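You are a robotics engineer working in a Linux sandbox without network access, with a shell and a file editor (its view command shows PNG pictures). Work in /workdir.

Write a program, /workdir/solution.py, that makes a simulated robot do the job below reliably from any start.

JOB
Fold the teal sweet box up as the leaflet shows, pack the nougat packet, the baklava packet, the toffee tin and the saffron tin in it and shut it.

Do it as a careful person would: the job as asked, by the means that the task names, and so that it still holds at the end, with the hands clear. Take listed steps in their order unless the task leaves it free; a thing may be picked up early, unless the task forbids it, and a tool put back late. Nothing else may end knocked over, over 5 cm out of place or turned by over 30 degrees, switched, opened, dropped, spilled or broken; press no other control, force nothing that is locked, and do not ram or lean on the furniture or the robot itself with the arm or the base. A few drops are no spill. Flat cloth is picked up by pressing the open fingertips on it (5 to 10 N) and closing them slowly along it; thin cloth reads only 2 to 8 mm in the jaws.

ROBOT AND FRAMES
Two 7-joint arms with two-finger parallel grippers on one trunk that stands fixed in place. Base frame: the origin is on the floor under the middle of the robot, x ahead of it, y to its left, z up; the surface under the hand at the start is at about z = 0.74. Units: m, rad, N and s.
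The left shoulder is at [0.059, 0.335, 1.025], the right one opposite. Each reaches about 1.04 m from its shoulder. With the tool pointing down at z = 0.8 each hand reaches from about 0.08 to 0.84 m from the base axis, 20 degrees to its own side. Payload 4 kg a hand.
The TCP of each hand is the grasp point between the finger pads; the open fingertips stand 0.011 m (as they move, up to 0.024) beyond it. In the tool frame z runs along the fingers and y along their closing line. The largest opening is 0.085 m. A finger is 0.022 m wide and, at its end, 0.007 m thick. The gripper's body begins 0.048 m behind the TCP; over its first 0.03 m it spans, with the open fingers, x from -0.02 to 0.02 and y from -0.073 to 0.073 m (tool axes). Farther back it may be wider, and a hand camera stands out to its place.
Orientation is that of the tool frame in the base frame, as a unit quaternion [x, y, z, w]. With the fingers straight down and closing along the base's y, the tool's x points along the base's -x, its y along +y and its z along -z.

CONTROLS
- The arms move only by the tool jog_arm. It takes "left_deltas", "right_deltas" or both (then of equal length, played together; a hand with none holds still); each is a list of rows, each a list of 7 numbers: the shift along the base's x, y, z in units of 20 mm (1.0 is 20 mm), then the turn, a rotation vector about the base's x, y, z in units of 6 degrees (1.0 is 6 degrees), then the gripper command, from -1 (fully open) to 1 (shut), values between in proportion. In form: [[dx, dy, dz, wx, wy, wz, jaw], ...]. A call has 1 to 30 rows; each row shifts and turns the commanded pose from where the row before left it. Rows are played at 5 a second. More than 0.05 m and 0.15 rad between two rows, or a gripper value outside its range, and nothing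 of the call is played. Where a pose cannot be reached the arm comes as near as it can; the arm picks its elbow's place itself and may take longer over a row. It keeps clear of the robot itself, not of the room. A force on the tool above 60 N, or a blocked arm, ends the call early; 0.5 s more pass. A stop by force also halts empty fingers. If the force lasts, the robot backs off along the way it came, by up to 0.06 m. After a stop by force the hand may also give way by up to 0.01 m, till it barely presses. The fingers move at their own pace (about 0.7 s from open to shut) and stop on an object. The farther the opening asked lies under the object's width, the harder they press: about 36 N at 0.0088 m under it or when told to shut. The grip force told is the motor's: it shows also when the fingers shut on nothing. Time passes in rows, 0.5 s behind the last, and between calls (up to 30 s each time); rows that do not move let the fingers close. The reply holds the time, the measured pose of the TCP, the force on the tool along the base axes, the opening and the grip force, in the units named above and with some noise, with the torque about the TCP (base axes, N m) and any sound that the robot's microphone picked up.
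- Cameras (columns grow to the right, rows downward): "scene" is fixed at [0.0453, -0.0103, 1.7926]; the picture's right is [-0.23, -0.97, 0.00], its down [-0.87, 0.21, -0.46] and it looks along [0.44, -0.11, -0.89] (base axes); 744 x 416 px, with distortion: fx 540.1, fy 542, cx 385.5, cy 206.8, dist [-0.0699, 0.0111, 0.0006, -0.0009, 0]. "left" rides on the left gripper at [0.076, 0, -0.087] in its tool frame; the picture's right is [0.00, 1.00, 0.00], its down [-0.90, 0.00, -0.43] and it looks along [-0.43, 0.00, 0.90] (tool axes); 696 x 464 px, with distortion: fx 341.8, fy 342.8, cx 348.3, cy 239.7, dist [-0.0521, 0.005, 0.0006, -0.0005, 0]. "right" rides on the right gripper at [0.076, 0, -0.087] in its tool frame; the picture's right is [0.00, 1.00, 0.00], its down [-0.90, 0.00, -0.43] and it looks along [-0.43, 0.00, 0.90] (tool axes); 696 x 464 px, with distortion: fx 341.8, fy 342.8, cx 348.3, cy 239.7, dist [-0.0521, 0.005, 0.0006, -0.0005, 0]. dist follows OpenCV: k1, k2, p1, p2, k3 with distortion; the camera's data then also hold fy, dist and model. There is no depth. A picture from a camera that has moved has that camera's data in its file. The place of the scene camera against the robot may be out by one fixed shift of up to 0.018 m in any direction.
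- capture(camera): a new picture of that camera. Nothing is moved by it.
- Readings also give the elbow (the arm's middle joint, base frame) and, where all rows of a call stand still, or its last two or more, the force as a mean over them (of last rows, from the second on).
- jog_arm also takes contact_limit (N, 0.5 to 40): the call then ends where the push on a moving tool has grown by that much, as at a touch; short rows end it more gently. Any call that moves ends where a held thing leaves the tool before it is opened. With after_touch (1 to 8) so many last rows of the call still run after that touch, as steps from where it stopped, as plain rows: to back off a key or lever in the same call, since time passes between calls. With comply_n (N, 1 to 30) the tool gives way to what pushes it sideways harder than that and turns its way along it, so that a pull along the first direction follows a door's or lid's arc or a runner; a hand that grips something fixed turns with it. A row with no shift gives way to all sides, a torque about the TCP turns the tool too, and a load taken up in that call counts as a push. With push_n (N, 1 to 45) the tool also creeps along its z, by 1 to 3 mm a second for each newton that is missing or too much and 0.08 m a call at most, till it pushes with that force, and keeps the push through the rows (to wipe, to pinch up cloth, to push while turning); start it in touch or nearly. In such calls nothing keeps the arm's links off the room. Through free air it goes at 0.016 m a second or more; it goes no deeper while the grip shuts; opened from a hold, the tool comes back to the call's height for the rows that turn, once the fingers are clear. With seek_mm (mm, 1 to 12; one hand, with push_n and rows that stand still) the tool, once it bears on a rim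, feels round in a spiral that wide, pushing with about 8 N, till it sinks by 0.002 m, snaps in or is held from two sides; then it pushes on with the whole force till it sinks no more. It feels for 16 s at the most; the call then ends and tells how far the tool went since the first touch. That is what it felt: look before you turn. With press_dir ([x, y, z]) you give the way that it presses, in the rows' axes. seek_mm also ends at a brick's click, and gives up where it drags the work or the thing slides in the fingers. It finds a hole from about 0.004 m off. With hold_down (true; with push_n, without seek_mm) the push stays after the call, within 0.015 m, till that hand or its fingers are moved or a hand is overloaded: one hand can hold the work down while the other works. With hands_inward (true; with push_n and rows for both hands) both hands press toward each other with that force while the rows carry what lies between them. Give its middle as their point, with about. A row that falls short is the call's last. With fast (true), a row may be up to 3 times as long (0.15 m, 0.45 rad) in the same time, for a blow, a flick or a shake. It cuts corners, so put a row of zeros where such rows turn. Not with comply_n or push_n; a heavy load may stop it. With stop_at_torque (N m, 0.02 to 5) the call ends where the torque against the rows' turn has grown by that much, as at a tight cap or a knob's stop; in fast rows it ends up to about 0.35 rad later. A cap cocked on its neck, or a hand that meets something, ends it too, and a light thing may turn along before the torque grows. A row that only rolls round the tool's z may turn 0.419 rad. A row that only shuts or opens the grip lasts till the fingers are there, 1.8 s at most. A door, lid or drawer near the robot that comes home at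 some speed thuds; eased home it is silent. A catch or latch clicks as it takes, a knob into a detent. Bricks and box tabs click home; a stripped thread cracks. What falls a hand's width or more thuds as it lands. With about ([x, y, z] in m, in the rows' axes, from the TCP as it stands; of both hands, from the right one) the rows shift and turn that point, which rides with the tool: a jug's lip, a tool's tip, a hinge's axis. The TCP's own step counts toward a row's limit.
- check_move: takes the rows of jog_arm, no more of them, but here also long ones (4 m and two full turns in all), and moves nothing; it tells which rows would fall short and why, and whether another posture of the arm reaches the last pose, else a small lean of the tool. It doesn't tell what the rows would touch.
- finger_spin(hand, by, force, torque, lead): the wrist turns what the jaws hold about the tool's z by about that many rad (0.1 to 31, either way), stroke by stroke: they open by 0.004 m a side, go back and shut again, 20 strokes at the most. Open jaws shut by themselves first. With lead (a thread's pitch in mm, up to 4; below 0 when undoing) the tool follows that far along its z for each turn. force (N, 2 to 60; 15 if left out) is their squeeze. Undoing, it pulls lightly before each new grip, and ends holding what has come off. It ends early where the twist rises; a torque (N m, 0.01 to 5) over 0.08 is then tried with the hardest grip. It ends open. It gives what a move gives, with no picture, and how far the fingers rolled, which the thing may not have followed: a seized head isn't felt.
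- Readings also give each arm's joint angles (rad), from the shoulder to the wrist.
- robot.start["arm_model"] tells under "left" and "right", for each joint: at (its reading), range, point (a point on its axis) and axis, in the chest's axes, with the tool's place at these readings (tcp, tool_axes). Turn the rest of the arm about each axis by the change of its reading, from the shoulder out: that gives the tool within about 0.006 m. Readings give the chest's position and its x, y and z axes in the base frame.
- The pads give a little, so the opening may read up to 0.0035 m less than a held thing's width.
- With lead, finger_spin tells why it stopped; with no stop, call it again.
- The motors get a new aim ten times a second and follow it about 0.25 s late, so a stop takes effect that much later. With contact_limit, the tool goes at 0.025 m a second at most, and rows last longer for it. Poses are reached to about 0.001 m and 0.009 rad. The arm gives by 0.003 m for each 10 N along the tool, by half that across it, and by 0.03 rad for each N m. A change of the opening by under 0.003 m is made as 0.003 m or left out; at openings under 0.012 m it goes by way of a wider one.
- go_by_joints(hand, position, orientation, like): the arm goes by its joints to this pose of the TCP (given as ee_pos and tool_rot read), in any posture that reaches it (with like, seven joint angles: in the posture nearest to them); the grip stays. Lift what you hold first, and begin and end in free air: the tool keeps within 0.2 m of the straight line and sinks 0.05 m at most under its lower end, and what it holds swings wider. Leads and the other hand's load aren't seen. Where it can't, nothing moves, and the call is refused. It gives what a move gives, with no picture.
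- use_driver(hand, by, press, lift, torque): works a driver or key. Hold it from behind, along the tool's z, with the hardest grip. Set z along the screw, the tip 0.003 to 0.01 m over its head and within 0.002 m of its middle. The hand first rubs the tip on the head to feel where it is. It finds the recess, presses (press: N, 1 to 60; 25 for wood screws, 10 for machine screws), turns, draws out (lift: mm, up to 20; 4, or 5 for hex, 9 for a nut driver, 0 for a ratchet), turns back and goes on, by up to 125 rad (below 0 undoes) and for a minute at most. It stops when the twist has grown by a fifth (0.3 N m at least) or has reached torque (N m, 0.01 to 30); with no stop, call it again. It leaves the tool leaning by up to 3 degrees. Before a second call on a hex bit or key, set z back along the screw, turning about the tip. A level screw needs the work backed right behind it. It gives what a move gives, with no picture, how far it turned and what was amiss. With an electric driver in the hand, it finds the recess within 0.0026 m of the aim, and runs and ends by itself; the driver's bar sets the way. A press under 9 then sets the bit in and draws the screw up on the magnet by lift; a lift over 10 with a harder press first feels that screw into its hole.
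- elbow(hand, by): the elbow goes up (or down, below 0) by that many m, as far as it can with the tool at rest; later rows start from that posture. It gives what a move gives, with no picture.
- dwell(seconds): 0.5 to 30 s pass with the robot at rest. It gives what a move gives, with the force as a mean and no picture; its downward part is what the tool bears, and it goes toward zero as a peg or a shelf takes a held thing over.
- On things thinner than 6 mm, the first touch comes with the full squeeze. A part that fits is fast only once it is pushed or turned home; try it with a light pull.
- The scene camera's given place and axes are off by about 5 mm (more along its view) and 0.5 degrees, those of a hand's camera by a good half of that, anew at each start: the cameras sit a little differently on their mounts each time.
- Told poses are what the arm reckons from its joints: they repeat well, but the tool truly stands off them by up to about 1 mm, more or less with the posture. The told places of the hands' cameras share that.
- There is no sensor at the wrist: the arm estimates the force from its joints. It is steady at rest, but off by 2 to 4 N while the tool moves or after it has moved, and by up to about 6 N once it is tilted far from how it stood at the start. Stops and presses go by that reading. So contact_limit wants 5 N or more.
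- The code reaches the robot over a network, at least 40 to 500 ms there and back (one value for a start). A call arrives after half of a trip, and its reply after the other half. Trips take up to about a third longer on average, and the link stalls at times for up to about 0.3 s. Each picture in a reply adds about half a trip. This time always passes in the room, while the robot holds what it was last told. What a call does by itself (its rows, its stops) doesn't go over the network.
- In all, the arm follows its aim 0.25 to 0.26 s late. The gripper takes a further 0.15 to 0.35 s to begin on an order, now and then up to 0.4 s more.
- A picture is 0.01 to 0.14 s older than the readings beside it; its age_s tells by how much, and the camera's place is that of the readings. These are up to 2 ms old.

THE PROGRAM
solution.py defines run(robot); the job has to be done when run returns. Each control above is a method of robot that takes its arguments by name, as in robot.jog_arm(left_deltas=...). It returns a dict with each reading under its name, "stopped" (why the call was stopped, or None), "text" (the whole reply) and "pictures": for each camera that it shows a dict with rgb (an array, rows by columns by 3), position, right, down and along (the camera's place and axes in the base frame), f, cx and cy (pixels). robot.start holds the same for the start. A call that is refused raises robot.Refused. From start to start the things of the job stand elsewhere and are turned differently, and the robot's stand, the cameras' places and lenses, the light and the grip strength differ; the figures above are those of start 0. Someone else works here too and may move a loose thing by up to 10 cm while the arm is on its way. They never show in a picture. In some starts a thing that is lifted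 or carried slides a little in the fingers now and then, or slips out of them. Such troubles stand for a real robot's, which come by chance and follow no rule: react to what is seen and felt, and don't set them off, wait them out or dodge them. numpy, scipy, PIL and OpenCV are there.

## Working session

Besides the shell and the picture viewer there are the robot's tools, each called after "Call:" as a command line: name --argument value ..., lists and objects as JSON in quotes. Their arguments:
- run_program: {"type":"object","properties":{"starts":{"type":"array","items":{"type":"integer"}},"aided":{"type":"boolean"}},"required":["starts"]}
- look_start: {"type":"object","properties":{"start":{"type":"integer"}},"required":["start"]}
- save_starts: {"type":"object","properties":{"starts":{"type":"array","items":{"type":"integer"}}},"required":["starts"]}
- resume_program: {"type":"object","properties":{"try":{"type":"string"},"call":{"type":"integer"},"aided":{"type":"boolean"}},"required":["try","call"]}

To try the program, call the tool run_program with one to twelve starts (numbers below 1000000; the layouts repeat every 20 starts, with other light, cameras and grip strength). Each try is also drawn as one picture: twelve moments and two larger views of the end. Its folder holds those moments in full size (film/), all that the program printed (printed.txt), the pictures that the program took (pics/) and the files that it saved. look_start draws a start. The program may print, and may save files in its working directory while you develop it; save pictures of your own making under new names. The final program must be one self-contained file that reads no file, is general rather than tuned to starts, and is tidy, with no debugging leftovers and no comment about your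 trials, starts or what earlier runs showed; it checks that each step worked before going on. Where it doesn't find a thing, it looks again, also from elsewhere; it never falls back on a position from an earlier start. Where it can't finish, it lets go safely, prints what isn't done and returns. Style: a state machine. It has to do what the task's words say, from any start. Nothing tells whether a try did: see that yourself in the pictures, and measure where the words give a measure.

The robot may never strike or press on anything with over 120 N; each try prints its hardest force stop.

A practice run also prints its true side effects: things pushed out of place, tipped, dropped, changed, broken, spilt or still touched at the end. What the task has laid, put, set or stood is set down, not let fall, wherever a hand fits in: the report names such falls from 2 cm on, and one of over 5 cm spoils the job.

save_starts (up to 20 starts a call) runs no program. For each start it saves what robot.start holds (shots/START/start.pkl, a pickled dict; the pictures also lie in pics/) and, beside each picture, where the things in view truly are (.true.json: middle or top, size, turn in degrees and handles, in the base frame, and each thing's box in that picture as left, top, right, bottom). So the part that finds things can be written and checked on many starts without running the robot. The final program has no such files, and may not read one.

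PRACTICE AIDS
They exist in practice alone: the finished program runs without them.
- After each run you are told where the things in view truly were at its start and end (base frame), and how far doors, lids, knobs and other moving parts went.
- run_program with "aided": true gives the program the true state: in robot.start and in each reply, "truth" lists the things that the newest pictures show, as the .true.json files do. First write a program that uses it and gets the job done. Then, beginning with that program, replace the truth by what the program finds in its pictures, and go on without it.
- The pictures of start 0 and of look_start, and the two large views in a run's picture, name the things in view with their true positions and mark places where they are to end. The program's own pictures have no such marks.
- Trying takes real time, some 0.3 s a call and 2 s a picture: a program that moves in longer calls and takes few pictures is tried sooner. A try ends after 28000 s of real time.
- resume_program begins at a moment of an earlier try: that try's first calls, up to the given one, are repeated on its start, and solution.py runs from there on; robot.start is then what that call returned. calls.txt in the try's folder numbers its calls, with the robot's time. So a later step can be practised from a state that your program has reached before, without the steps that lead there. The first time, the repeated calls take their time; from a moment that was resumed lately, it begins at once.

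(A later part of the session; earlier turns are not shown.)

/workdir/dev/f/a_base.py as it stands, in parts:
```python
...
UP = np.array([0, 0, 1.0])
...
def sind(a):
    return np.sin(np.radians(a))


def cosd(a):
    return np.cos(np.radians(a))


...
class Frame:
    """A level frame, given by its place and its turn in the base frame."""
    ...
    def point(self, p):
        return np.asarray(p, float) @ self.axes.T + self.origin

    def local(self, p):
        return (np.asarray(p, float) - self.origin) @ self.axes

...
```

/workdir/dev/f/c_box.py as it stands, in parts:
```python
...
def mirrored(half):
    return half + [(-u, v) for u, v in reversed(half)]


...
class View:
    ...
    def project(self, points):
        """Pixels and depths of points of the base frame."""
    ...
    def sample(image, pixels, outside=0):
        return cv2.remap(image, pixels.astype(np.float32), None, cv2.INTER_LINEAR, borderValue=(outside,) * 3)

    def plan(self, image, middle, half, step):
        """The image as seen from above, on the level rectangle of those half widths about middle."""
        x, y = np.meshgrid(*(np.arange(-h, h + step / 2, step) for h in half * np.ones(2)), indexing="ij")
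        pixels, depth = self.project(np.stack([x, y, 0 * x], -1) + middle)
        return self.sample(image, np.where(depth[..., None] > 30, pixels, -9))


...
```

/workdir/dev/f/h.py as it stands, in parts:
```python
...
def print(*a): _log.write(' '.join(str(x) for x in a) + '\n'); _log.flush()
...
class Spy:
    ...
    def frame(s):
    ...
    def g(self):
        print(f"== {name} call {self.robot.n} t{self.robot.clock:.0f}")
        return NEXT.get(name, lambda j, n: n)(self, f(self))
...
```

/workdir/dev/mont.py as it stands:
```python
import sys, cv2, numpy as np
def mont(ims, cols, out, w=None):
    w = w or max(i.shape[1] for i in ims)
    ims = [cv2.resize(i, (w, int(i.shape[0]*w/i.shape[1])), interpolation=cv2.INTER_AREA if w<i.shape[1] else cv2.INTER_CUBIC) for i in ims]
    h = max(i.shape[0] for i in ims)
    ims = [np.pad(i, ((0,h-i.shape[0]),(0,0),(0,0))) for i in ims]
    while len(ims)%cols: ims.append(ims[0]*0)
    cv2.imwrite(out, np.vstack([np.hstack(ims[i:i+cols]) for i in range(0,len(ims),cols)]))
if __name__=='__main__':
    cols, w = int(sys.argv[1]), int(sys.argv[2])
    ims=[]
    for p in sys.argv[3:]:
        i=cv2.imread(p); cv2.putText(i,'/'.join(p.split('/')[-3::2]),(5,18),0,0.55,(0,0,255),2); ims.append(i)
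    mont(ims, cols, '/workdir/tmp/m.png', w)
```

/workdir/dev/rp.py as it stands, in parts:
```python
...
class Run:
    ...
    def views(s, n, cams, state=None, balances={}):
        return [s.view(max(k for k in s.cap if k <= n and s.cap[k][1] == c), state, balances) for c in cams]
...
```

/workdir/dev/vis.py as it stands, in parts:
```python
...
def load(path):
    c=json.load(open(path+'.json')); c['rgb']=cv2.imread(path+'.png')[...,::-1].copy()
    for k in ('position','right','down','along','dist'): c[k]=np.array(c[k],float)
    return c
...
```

```bash
cd /workdir/dev; cp -r f old/f035; cat > f/d_sweets.py <<'E'


# ------------------------------------------------------------- seeing the sweets

# name -> size, how much a colour is that of its top, and its place (u, v) in the box
SWEETS = {
    "nougat packet": ((85, 42, 20), lambda r, g, b: (g - np.maximum(r, b) - 0.005) / 0.08, (35, -35)),
    "toffee tin": ((52, 52, 19), lambda r, g, b: (np.minimum(r, 1.2 * g) - b - 0.25) / 0.2, (37, 42)),
    "baklava packet": ((75, 46, 20), lambda r, g, b: (np.minimum(r - b, r - 2 * g + b) - 0.05) / 0.2, (-35, -36)),
    "saffron tin": ((52, 52, 19), lambda r, g, b: (np.minimum(b - r, r - g) - 0.01) / 0.08, (-37, 39)),
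}


def difference(one, other, shade):
    """How unlike two colours are, from 0 to 1; shade is the weight of their brightness."""
    a, b = one.mean(-1) + 20, other.mean(-1) + 20
    change = np.linalg.norm((one + 20) / a[..., None] - (other + 20) / b[..., None], axis=-1)
    change += shade * np.abs(a - b) / (a + b)
    return change / (change + 0.18)


class Sweet:
    """A packet or tin. Its place is the middle (x, y, z) of its top and its yaw, in the base frame."""

    def __init__(self, name):
        self.name, (self.size, self.tint, self.slot) = name, SWEETS[name]
        self.round = self.size[0] == self.size[1]
        if self.round:
            angles = np.arange(0, 360, 10)
            outward = np.stack([cosd(angles), sind(angles)], 1)
            points = outward * self.size[0] / 2
        else:
            points, outward = rim(np.array(mirrored([(1, -1), (1, 1)])) * self.size[:2] / 2)
        self.points, self.outward = (np.pad(p[outward.any(1)], ((0, 0), (0, 1))) for p in (points, outward))
        self.place = None     # as last seen
        self.ruled_out = []   # places where a close look didn't show it

    def rim(self):
        """Points round its top, where it was last seen."""
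        return Frame(*self.place).point(self.points)

    def cue(self, view):
        """How much each pixel has the sweet's colour, from 0 to 1."""
        red, green, blue = cv2.split(cv2.GaussianBlur(view.rgb, (0, 0), 0.8) * view.balance)
        bright = cv2.max(red, cv2.max(green, blue)) + 25
        teal = cv2.dilate((view.tealness > 0.16).astype(np.uint8), np.ones((3, 3), np.uint8))
        return np.clip(self.tint(red / bright, green / bright, blue / bright), 0, 1) * (1 - teal)

    def spots(self, views, middle, half):
        """The likeliest places within half of middle, and how likely: patches of the colour on a plain ground."""
        step, colour, pattern, seen, half = 4, 0, 0, 0, half * np.ones(2)
        for view in views:
            visible = view.plan((view.hidden == 0).astype(np.float32), middle, half + 80, step)
            grey = np.log(view.plan(view.rgb[..., 1], middle, half + 80, step) + 30)
            colour += view.plan(self.cue(view), middle, half + 80, step) * visible
            pattern += (np.abs(grey - cv2.medianBlur(grey, 5)) > 0.04) * visible
            seen += visible
        colour, pattern = colour / np.maximum(seen, 1), pattern / np.maximum(seen, 1)

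        def ring(image):
            return 1.7 * cv2.blur(image, (39, 39)) - 0.7 * cv2.blur(image, (25, 25))
        plain = np.clip(1.6 - 4 * ring(pattern), 0, 1)
        match = ((cv2.blur(colour, (11, 11)) - 2 * ring(colour)) * plain)[20:-20, 20:-20].copy()
        spots = []
        for _ in range(3):
            i, j = np.unravel_index(match.argmax(), match.shape)
            if match[i, j] > 0.04:
                spots.append((middle + (i * step - half[0], j * step - half[1], 0), match[i, j]))
            cv2.circle(match, (int(j), int(i)), 15, 0, -1)
        return spots

    def contrast(self, views, places, blur):
        """For each place, how clearly the pictures show the sweet's outline there, with a plain ground beyond it."""
        cos, sin = cosd(places[:, 3:]), sind(places[:, 3:])

        def turned(p):
            return np.stack([p[:, 0] * cos - p[:, 1] * sin, p[:, 0] * sin + p[:, 1] * cos, p[:, 2] * cos], -1)
        top, outward = turned(self.points) + places[:, None, :3], turned(self.outward)
        clear = seen = 0
        for view in views:
            margin = max(blur, 1.3 * np.linalg.norm(view.place - top[0, 0]) / view.focal[0])
            edge = top - self.size[2] * UP * (np.sum((view.place - top) * outward, -1, keepdims=True) > 0)
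            probes = (edge, -margin), (edge, margin), (edge, margin + 6), (top, -margin), (top, margin)
            pixels = [view.project(points + off * outward)[0] for points, off in probes]
            inner, outer, beyond, on_top, off_top = (view.sample(view.rgb, p) for p in pixels)
            visible = view.sample(view.hidden, pixels[1], 1) == 0
            score = 0.7 * (difference(inner, outer, 1.5) - difference(outer, beyond, 0))
            score += 0.3 * difference(on_top, off_top, 1.5)
            clear, seen = clear + (score * visible).mean(1), seen + visible.mean(1)
        return clear / np.maximum(seen, 0.6)

    def match(self, views, spot, yaws=range(-90, 90, 9)):
        """The place about that spot where the outline fits best, and how well it fits."""
        best, stages = np.array([[*spot, 0]]), (
            (4, 3, [0], yaws), (1, 1.5, (-2, 0, 2), (-4, 0, 4)), (1, 0.75, [0], (-2, 0, 2)))
        for count, step, rises, turns in stages:
            shifts = np.arange(-count, count + 1) * step
            grid = np.stack(np.meshgrid(shifts, shifts, rises, [0] if self.round else turns), -1)
            places = (best[:, None] + grid.reshape(-1, 4)).reshape(-1, 4)
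            fits = self.contrast(views, places, max(0.75 * step, 1.2))
            best = places[np.argsort(-fits)[:12]]
        return best[0], fits.max()

    def suits(self, views, place):
        """Whether the top at that place has this sweet's colour rather than another one's, however pale."""
        points = Frame(*place).point(np.vstack([self.points * share for share in (0.2, 0.4, 0.6, 0.8)]))
        colours = []
        for view in views:
            pixels = view.project(points)[0][None]
            colours += list(view.sample(view.rgb, pixels)[view.sample(view.hidden, pixels, 1) == 0] * view.balance)
        if not colours:
            return False
        colour = np.mean(colours, 0)
        return self.name == max(SWEETS, key=lambda name: SWEETS[name][1](*colour / (colour.max() + 25)))

    def candidates(self, views, middle, half, floor):
        spots = self.spots(views, np.array([*middle[:2], floor + self.size[2]]), half)
        if self.place is not None:
            spots.append(((*self.place[:2], floor + self.size[2]), 0.1))
        return [(*self.match(views, spot), colour) for spot, colour in spots]

    def find(self, views, middle, half, floor, least_fit=0.42):
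        """Looks for the sweet, standing at the height floor within half of middle; tells whether it is there."""
        found = [(fit * colour ** 0.3, place) for place, fit, colour in self.candidates(views, middle, half, floor)
                 if fit > least_fit and self.suits(views, place)
                 and all(np.linalg.norm(place[:2] - other[:2]) > 25 for other in self.ruled_out)]
        if found:
            self.place = max(found, key=lambda pair: pair[0])[1]
        return bool(found)
E
cat > ts.py <<'E'
"""Sweet finder on all recorded find events."""
from rp import *
np.set_printoptions(precision=2)
rows=[]; rng=np.random.default_rng(0)
for d in sys.argv[1:]:
    r=Run(d); seen=set()
    for e in r.ev:
        if e[0]!='find': continue
        _,n,cams,name,mid,half,floor,state,bal,t=e
        if not t: continue
        wide=np.size(half)>1
        vs=r.views(n,cams if wide else cams[:1],state,bal); tp=np.array(t['centre'])*1000
        key=(name,tuple((np.hstack([v.place for v in vs])/30).round()),tuple((tp/10).round()))
        if key in seen: continue
        seen.add(key); s=Sweet(name)
        if not wide: s.place=np.array([*(tp[:2]+rng.uniform(-8,8,2)),0,0])
        c=[(np.linalg.norm(p[:2]-tp[:2]),f,m,s.suits(vs,p)) for p,f,m in s.candidates(vs,mid,half,floor)]
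        intray=np.abs(Frame(*state[:4]).local(tp)[:2]).max()<95
        rows.append((d[-2:],n,name[:3],'wide' if wide else 'tray' if intray else 'close',c))
pickle.dump(rows,open('/workdir/tmp/ts.pkl','wb'))
for kind in ('close','tray','wide'):
    for nm in ('nou','tof','bak','saf'):
        R_=[x for x in rows if x[2]==nm and x[3]==kind]
        good=[max([c for c in x[4] if c[0]<9 and c[3]],key=lambda c:c[1],default=None) for x in R_]
        bad=[(round(c[1],2),round(float(c[2]),2),int(c[0])) for x in R_ for c in x[4] if c[0]>=9 and c[3]]
        print(kind,nm,len(R_),'miss',[x[:2] for x,g in zip(R_,good) if g is None][:6],'fits',np.sort([g[1] for g in good if g])[:5],'err',round(max([g[0] for g in good if g],default=0),1),'bad',[tuple(map(float,b)) for b in sorted(bad)[-3:]])
E
time python3 ts.py 035_start{40,43,45,46,49,53}
```

```text
close nou 13 miss [] fits [0.51 0.52 0.54 0.59 0.6 ] err 2.4 bad [(0.37, 0.04, 9.0)]
close tof 12 miss [] fits [0.55 0.57 0.58 0.6  0.6 ] err 2.1 bad []
close bak 9 miss [('49', 229)] fits [0.61 0.61 0.67 0.68 0.69] err 2.3 bad [(0.37, 0.09, 32.0), (0.43, 0.07, 36.0), (0.54, 0.09, 33.0)]
close saf 17 miss [] fits [0.51 0.51 0.52 0.52 0.53] err 4.5 bad []
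tray nou 15 miss [('46', 237), ('46', 255), ('53', 192)] fits [0.56 0.56 0.57 0.57 0.58] err 2.5 bad [(0.48, 0.06, 378.0)]
tray tof 5 miss [] fits [0.64 0.65 0.65 0.66 0.67] err 1.5 bad [(0.25, 0.09, 15.0)]
tray bak 4 miss [] fits [0.68 0.69 0.71 0.73] err 1.8 bad [(0.29, 0.05, 32.0), (0.33, 0.08, 31.0), (0.34, 0.07, 34.0)]
tray saf 3 miss [] fits [0.54 0.59 0.61] err 1.7 bad []
wide nou 28 miss [('43', 49), ('45', 177), ('46', 144), ('46', 176), ('46', 203), ('46', 230)] fits [0.39 0.4  0.46 0.49 0.52] err 4.8 bad [(0.44, 0.09, 12.0), (0.46, 0.05, 52.0), (0.46, 0.06, 53.0)]
wide tof 25 miss [('40', 197), ('46', 144), ('49', 154)] fits [0.46 0.49 0.49 0.53 0.54] err 4.1 bad []
wide bak 18 miss [('40', 49), ('43', 49), ('46', 49), ('46', 144), ('49', 59), ('49', 226)] fits [0.51 0.52 0.54 0.55 0.55] err 4.3 bad [(0.48, 0.05, 796.0), (0.51, 0.06, 126.0), (0.52, 0.04, 865.0)]
wide saf 32 miss [('40', 49), ('43', 49), ('43', 281), ('46', 49), ('49', 260)] fits [0.29 0.35 0.36 0.38 0.46] err 6.7 bad [(0.13, 0.06, 78.0), (0.28, 0.13, 24.0)]
real	1m24.163s
user	1m21.762s
sys	0m1.220s
```

```bash
cd /workdir/dev; cat > q.py <<'E'
from rp import *
np.set_printoptions(precision=3)
rows=pickle.load(open('/workdir/tmp/ts.pkl','rb'))
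for x in rows:
    if (x[0],x[1]) in (('53',192),('46',176),('46',203),('49',226),('46',230),('45',177)) or any(c[0]>=9 and c[3] and c[1]>.42 for c in x[4]): print(x[:4],[(int(c[0]),round(float(c[1]),2),round(float(c[2]),2),c[3]) for c in x[4]])
for d in ('035_start53','035_start46','035_start43','035_start40'):
  r=Run(d)
  for e in r.ev:
    if e[0]=='find' and e[3].startswith('nou') and np.size(e[5])==1 and e[1]<200:
        _,n,cams,name,mid,half,floor,state,bal,t=e
        v=r.views(n,cams[:1],state,bal)[0]; s=Sweet(name); tp=np.array(t['centre'])*1000
        pts=Frame(*(tp+10*UP),t['yaw']).point(np.vstack([s.points*k for k in (.2,.4,.6,.8)])); c=v.sample(v.rgb,v.project(pts)[0][None])[0].mean(0)
        print(d,n,c,v.balance,[round(float(SWEETS[k][1](*(c*v.balance/((c*v.balance).max()+25)))),2) for k in SWEETS])
E
python3 q.py
```

```text
('43', 146, 'bak', 'wide') [(1, 0.55, 0.94, True), (932, 0.45, 0.07, True)]
('43', 234, 'bak', 'close') [(2, 0.7, 0.8, True), (36, 0.43, 0.07, True), (1, 0.69, 0.1, True)]
('45', 49, 'bak', 'wide') [(2, 0.64, 0.97, True), (865, 0.52, 0.04, True)]
('45', 177, 'nou', 'wide') []
('45', 221, 'bak', 'wide') [(1, 0.65, 0.94, True), (863, 0.46, 0.04, True)]
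('46', 49, 'bak', 'wide') [(796, 0.48, 0.05, True)]
('46', 176, 'nou', 'wide') [(12, 0.44, 0.09, True), (489, 0.27, 0.09, True), (526, 0.23, 0.07, True)]
('46', 203, 'nou', 'wide') [(127, 0.27, 0.07, True), (50, 0.36, 0.04, True)]
('46', 230, 'nou', 'wide') [(119, 0.26, 0.04, True)]
('46', 244, 'nou', 'wide') [(52, 0.43, 0.04, True)]
('46', 252, 'nou', 'wide') [(328, 0.3, 0.06, True), (52, 0.46, 0.05, True)]
('46', 255, 'nou', 'tray') [(378, 0.48, 0.06, True), (10, 0.0, 0.1, False)]
('46', 263, 'nou', 'wide') [(53, 0.46, 0.06, True)]
('46', 310, 'nou', 'wide') [(52, 0.43, 0.05, True)]
('49', 226, 'bak', 'wide') [(13, 0.38, 0.11, True), (151, 0.44, 0.07, True), (221, 0.32, 0.04, True)]
('49', 240, 'bak', 'wide') [(1, 0.51, 0.93, True), (150, 0.44, 0.09, True)]
('49', 245, 'bak', 'close') [(1, 0.71, 0.82, True), (33, 0.54, 0.09, True), (1, 0.71, 0.1, True)]
('53', 49, 'bak', 'wide') [(1, 0.62, 0.15, True), (126, 0.51, 0.06, True)]
('53', 192, 'nou', 'tray') [(4, 0.5, 0.04, False), (1, 0.66, 0.1, False)]
035_start53 179 [212.167 223.208 213.57 ] [0.998 0.984 1.018] [0.05, -1.37, -0.46, -0.54]
035_start53 181 [202.43  212.53  202.461] [0.998 0.984 1.018] [0.1, -1.34, -0.47, -0.51]
035_start53 192 [241.032 245.042 242.303] [0.998 0.984 1.018] [-0.32, -1.37, -0.37, -0.16]
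035_start46 179 [225.152 235.433 227.134] [0.993 0.993 1.015] [0.09, -1.39, -0.51, -0.62]
035_start46 182 [244.52  249.124 246.936] [0.993 0.993 1.015] [-0.22, -1.4, -0.4, -0.33]
035_start46 184 [246.466 251.062 249.69 ] [0.993 0.993 1.015] [-0.26, -1.41, -0.41, -0.33]
035_start46 195 [248.981 251.71  250.121] [0.993 0.993 1.015] [-0.25, -1.37, -0.37, -0.25]
035_start43 181 [202.734 208.563 199.151] [0.969 0.998 1.036] [0.03, -1.46, -0.54, -0.75]
035_start43 183 [197.013 202.911 192.176] [0.969 0.998 1.036] [0.12, -1.43, -0.58, -0.76]
035_start43 194 [213.693 215.426 212.177] [0.969 0.998 1.036] [-0.32, -1.51, -0.51, -0.53]
035_start40 180 [207.935 215.793 211.75 ] [1.01 1.01 0.98] [0.35, -1.2, -0.63, -0.53]
035_start40 182 [189.44  197.185 193.71 ] [1.01 1.01 0.98] [0.37, -1.21, -0.64, -0.56]
035_start40 193 [226.875 229.585 230.201] [1.01 1.01 0.98] [0.07, -1.18, -0.43, -0.31]
```

```bash
cd /workdir/dev; for s in 4 8; do grep -B1 -A22 " 158" /workdir/runs/031_start$s/log.txt | tail -24 | cut -c1-190; done; sed -n 1,12p /workdir/runs/035_start49/calls.txt; sed -n 278,296p /workdir/runs/035_start49/calls.txt | cut -c1-100
```

```text
1 3.8 s jog_arm
2 4.0 s capture
3 4.2 s capture
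4 4.5 s capture
5 8.8 s jog_arm
6 10.2 s elbow
7 13.0 s elbow
8 13.1 s capture
9 13.4 s capture
10 13.7 s capture
11 16.5 s jog_arm
12 16.7 s capture
278 404.1 s jog_arm
279 404.2 s capture
280 404.5 s capture
281 409.6 s jog_arm
282 409.8 s capture
283 410.1 s capture
284 410.3 s capture
285 411.9 s jog_arm
286 416.0 s jog_arm
287 418.6 s jog_arm
288 421.3 s jog_arm
289 424.3 s jog_arm
290 425.8 s jog_arm
291 427.5 s jog_arm
292 429.6 s jog_arm
293 432.2 s jog_arm
294 434.9 s dwell
295 435.1 s capture
296 435.3 s capture
```

```bash
cd /workdir/dev; for s in 4 8; do tail -22 /workdir/runs/031_start$s/log.txt | cut -c1-210; done; grep -n "== pack\|== shut" /workdir/runs/035_start{43,45,53,49}/log.txt | awk 'NR%1==0' | head -30
```

```text
   grip 17.3
 carry t284 r -38,46,70 d-1,0,1 F-1,-1,-2 g52.1  
 down t285 r -38,46,5 d-1,0,2 F1,0,1 g52.1  
   at [-37.62 45.71 12] 63.0 0
158 t298 l 4,106,14 d4,1,0 F-2,1,2 r 0,28,100 d0,0,1 F-1,-2,1 l=67 
handed t301 l 3,99,100 d3,1,0 F-2,0,4 r 0,28,100 d0,0,1 F-1,-2,0 lf=51 
braced t305 l 3,99,100 d3,1,0 F-2,1,3 r 0,-104,41 d0,0,1 F-1,-4,-2 bw=90 
tuck (70, 68, 3) t306 l 4,97,91 d4,2,0 F-1,3,4 r 0,-103,42 d0,-1,1 F-1,-7,-2 lf=67 
tuck (72, 82, 5) t307 l 4,94,82 d4,3,1 F-1,3,2 r 0,-103,42 d0,-2,1 F-1,-8,-1 l=71 lf=82 
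tuck (73, 92, 6.5) t308 l 4,91,77 d4,3,0 F-1,5,4 r 0,-103,42 d0,-3,1 F-1,-10,-1 lf=93 
tuck (73.5, 108, 8) t310 l 4,84,75 d4,3,1 F-2,6,2 r -1,-103,42 d-1,-4,1 F-1,-11,-2 lf=110 
tuck (76.5, 108, 8) t311 l 4,85,66 d4,3,0 F2,5,3 r -1,-102,42 d-1,-3,1 F-1,-9,-2 l=75 lf=113 
tuck (79.5, 105, 8) t312 l 4,87,57 d4,3,1 F0,4,3 r -1,-102,42 d-1,-2,1 F-1,-9,-2 l=78 
released t314 l 3,109,55 d3,1,0 F-1,-1,1 r -1,-104,42 d-1,0,2 F1,-2,-2 l=81 lf=93 bw=88 
above t316 l 4,77,106 d4,1,0 F-2,1,2 r -1,-104,42 d-1,0,2 F1,-3,-2  
171 t317 l 3,57,79 d3,1,0 F-1,1,2 r -1,-104,42 d-1,0,2 F1,-3,-2  
174 t318 l 4,58,71 d4,1,1 F-1,0,3 r -1,-104,42 d-1,0,2 F1,-3,-3 l=86 
177 t319 l 3,59,63 d3,1,0 F0,-1,3 r -1,-104,42 d-1,0,2 F1,-3,-3 l=89 lf=90 
180 t320 l 3,59,54 d3,1,0 F-2,0,2 r -1,-104,42 d-1,0,2 F1,-3,-3 l=92 lf=88 
home t322 l 3,59,49 d4,1,1 F1,-1,2 r -1,-104,42 d-1,0,2 F1,-2,-3 l=94 lf=86 
off t324 l 3,152,200 d3,2,0 F0,-1,1 r -1,-200,202 d-1,0,2 F-1,-1,-1  
later t335 l 3,151,200 d3,1,0 F0,-1,1 r -1,-200,201 d-1,0,1 F-1,-2,-1  
   grip 3.5
 carry t270 r -37,47,69 d0,1,0 F-2,2,1 g51.2  
 down t272 r -38,48,4 d-1,2,1 F-2,2,3 g50.9  
   at [-36.81 46.36 12] 168.0 0
158 t285 l -2,106,15 d-2,1,1 F0,0,0 r 0,29,100 d0,2,1 F-1,1,2 l=67 
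handed t287 l -1,99,102 d-1,1,2 F0,0,3 r 0,29,99 d0,1,0 F-1,1,2 l=69 
braced t290 l -1,99,102 d-1,1,2 F1,0,2 r 0,-103,41 d0,1,0 F-2,1,1 bw=90 
tuck (70, 68, 3) t291 l -1,98,92 d-1,3,2 F0,2,2 r 0,-103,41 d0,-1,0 F-3,-1,2 l=70 lf=61 
tuck (72, 82, 5) t292 l -1,95,83 d-1,4,1 F1,4,2 r 0,-103,41 d0,-2,0 F-3,-2,2 l=72 lf=77 
tuck (73, 92, 6.5) t293 l -1,92,78 d-1,5,1 F0,5,2 r 0,-103,41 d0,-3,0 F-3,-4,2 l=74 lf=88 
tuck (73.5, 114, 8) t294 l -1,84,76 d-1,6,1 F1,7,1 r 0,-103,41 d0,-4,0 F-2,-5,1 lf=112 
tuck (76.5, 114, 8) t295 l -1,85,67 d-1,5,1 F1,5,1 r 0,-103,41 d0,-3,0 F-1,-4,1 l=77 lf=116 
tuck (79.5, 111, 8) t296 l -1,87,58 d-1,5,1 F1,4,2 r 0,-102,41 d0,-3,0 F-1,-4,1 l=79 
released t297 l -2,109,56 d-2,1,1 F0,-1,0 r 0,-103,41 d0,1,0 F-1,1,1 lf=95 
above t299 l -2,77,108 d-2,1,1 F-2,0,0 r 0,-103,41 d0,1,1 F-1,1,2  
171 t300 l -1,57,79 d-1,1,1 F-1,-1,0 r 0,-103,41 d0,1,1 F-1,0,2  
174 t301 l -2,58,72 d-2,1,1 F0,0,0 r 0,-103,41 d0,1,1 F-1,1,1 l=84 
177 t302 l -2,59,63 d-2,2,1 F0,1,0 r 0,-103,41 d0,1,1 F-1,1,2 l=87 lf=92 
180 t303 l -2,59,55 d-2,1,1 F0,0,1 r 0,-103,41 d0,1,1 F-1,1,2 l=90 lf=90 
home t304 l -4,59,48 d-2,1,1 F2,1,0 r 0,-103,41 d0,1,1 F-1,1,2 l=92 lf=88 
off t306 l -2,150,200 d-2,0,0 F0,-1,1 r 0,-198,200 d0,2,0 F-2,2,1  
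later t317 l -2,150,200 d-2,0,0 F0,0,0 r 0,-198,200 d0,2,0 F-2,2,1  
/workdir/runs/035_start43/log.txt:136:== pack call 174 t261
/workdir/runs/035_start43/log.txt:157:== pack call 198 t290
/workdir/runs/035_start43/log.txt:163:== pack call 205 t299
/workdir/runs/035_start43/log.txt:181:== pack call 225 t322
/workdir/runs/035_start43/log.txt:200:== pack call 245 t349
/workdir/runs/035_start43/log.txt:221:== pack call 269 t380
/workdir/runs/035_start43/log.txt:237:== pack call 289 t400
/workdir/runs/035_start43/log.txt:248:== pack call 303 t413
/workdir/runs/035_start43/log.txt:264:== pack call 323 t432
/workdir/runs/035_start43/log.txt:279:== pack call 342 t448
/workdir/runs/035_start43/log.txt:290:== pack call 356 t460
/workdir/runs/035_start43/log.txt:306:== pack call 376 t479
/workdir/runs/035_start45/log.txt:136:== pack call 173 t259
/workdir/runs/035_start45/log.txt:157:== pack call 197 t288
/workdir/runs/035_start45/log.txt:175:== pack call 217 t312
/workdir/runs/035_start45/log.txt:193:== pack call 237 t338
/workdir/runs/035_start45/log.txt:210:== pack call 253 t355
/workdir/runs/035_start45/log.txt:230:== pack call 273 t382
/workdir/runs/035_start45/log.txt:251:== pack call 293 t411
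/workdir/runs/035_start45/log.txt:271:== pack call 313 t438
/workdir/runs/035_start45/log.txt:292:== pack call 333 t466
/workdir/runs/035_start45/log.txt:312:== pack call 353 t493
/workdir/runs/035_start45/log.txt:333:== pack call 373 t522
/workdir/runs/035_start45/log.txt:354:== pack call 393 t549
/workdir/runs/035_start53/log.txt:134:== pack call 172 t318
/workdir/runs/035_start53/log.txt:153:== pack call 192 t353
/workdir/runs/035_start53/log.txt:171:== pack call 212 t385
/workdir/runs/035_start53/log.txt:189:== pack call 232 t419
/workdir/runs/035_start53/log.txt:206:== pack call 248 t442
/workdir/runs/035_start53/log.txt:233:== pack call 276 t493
```

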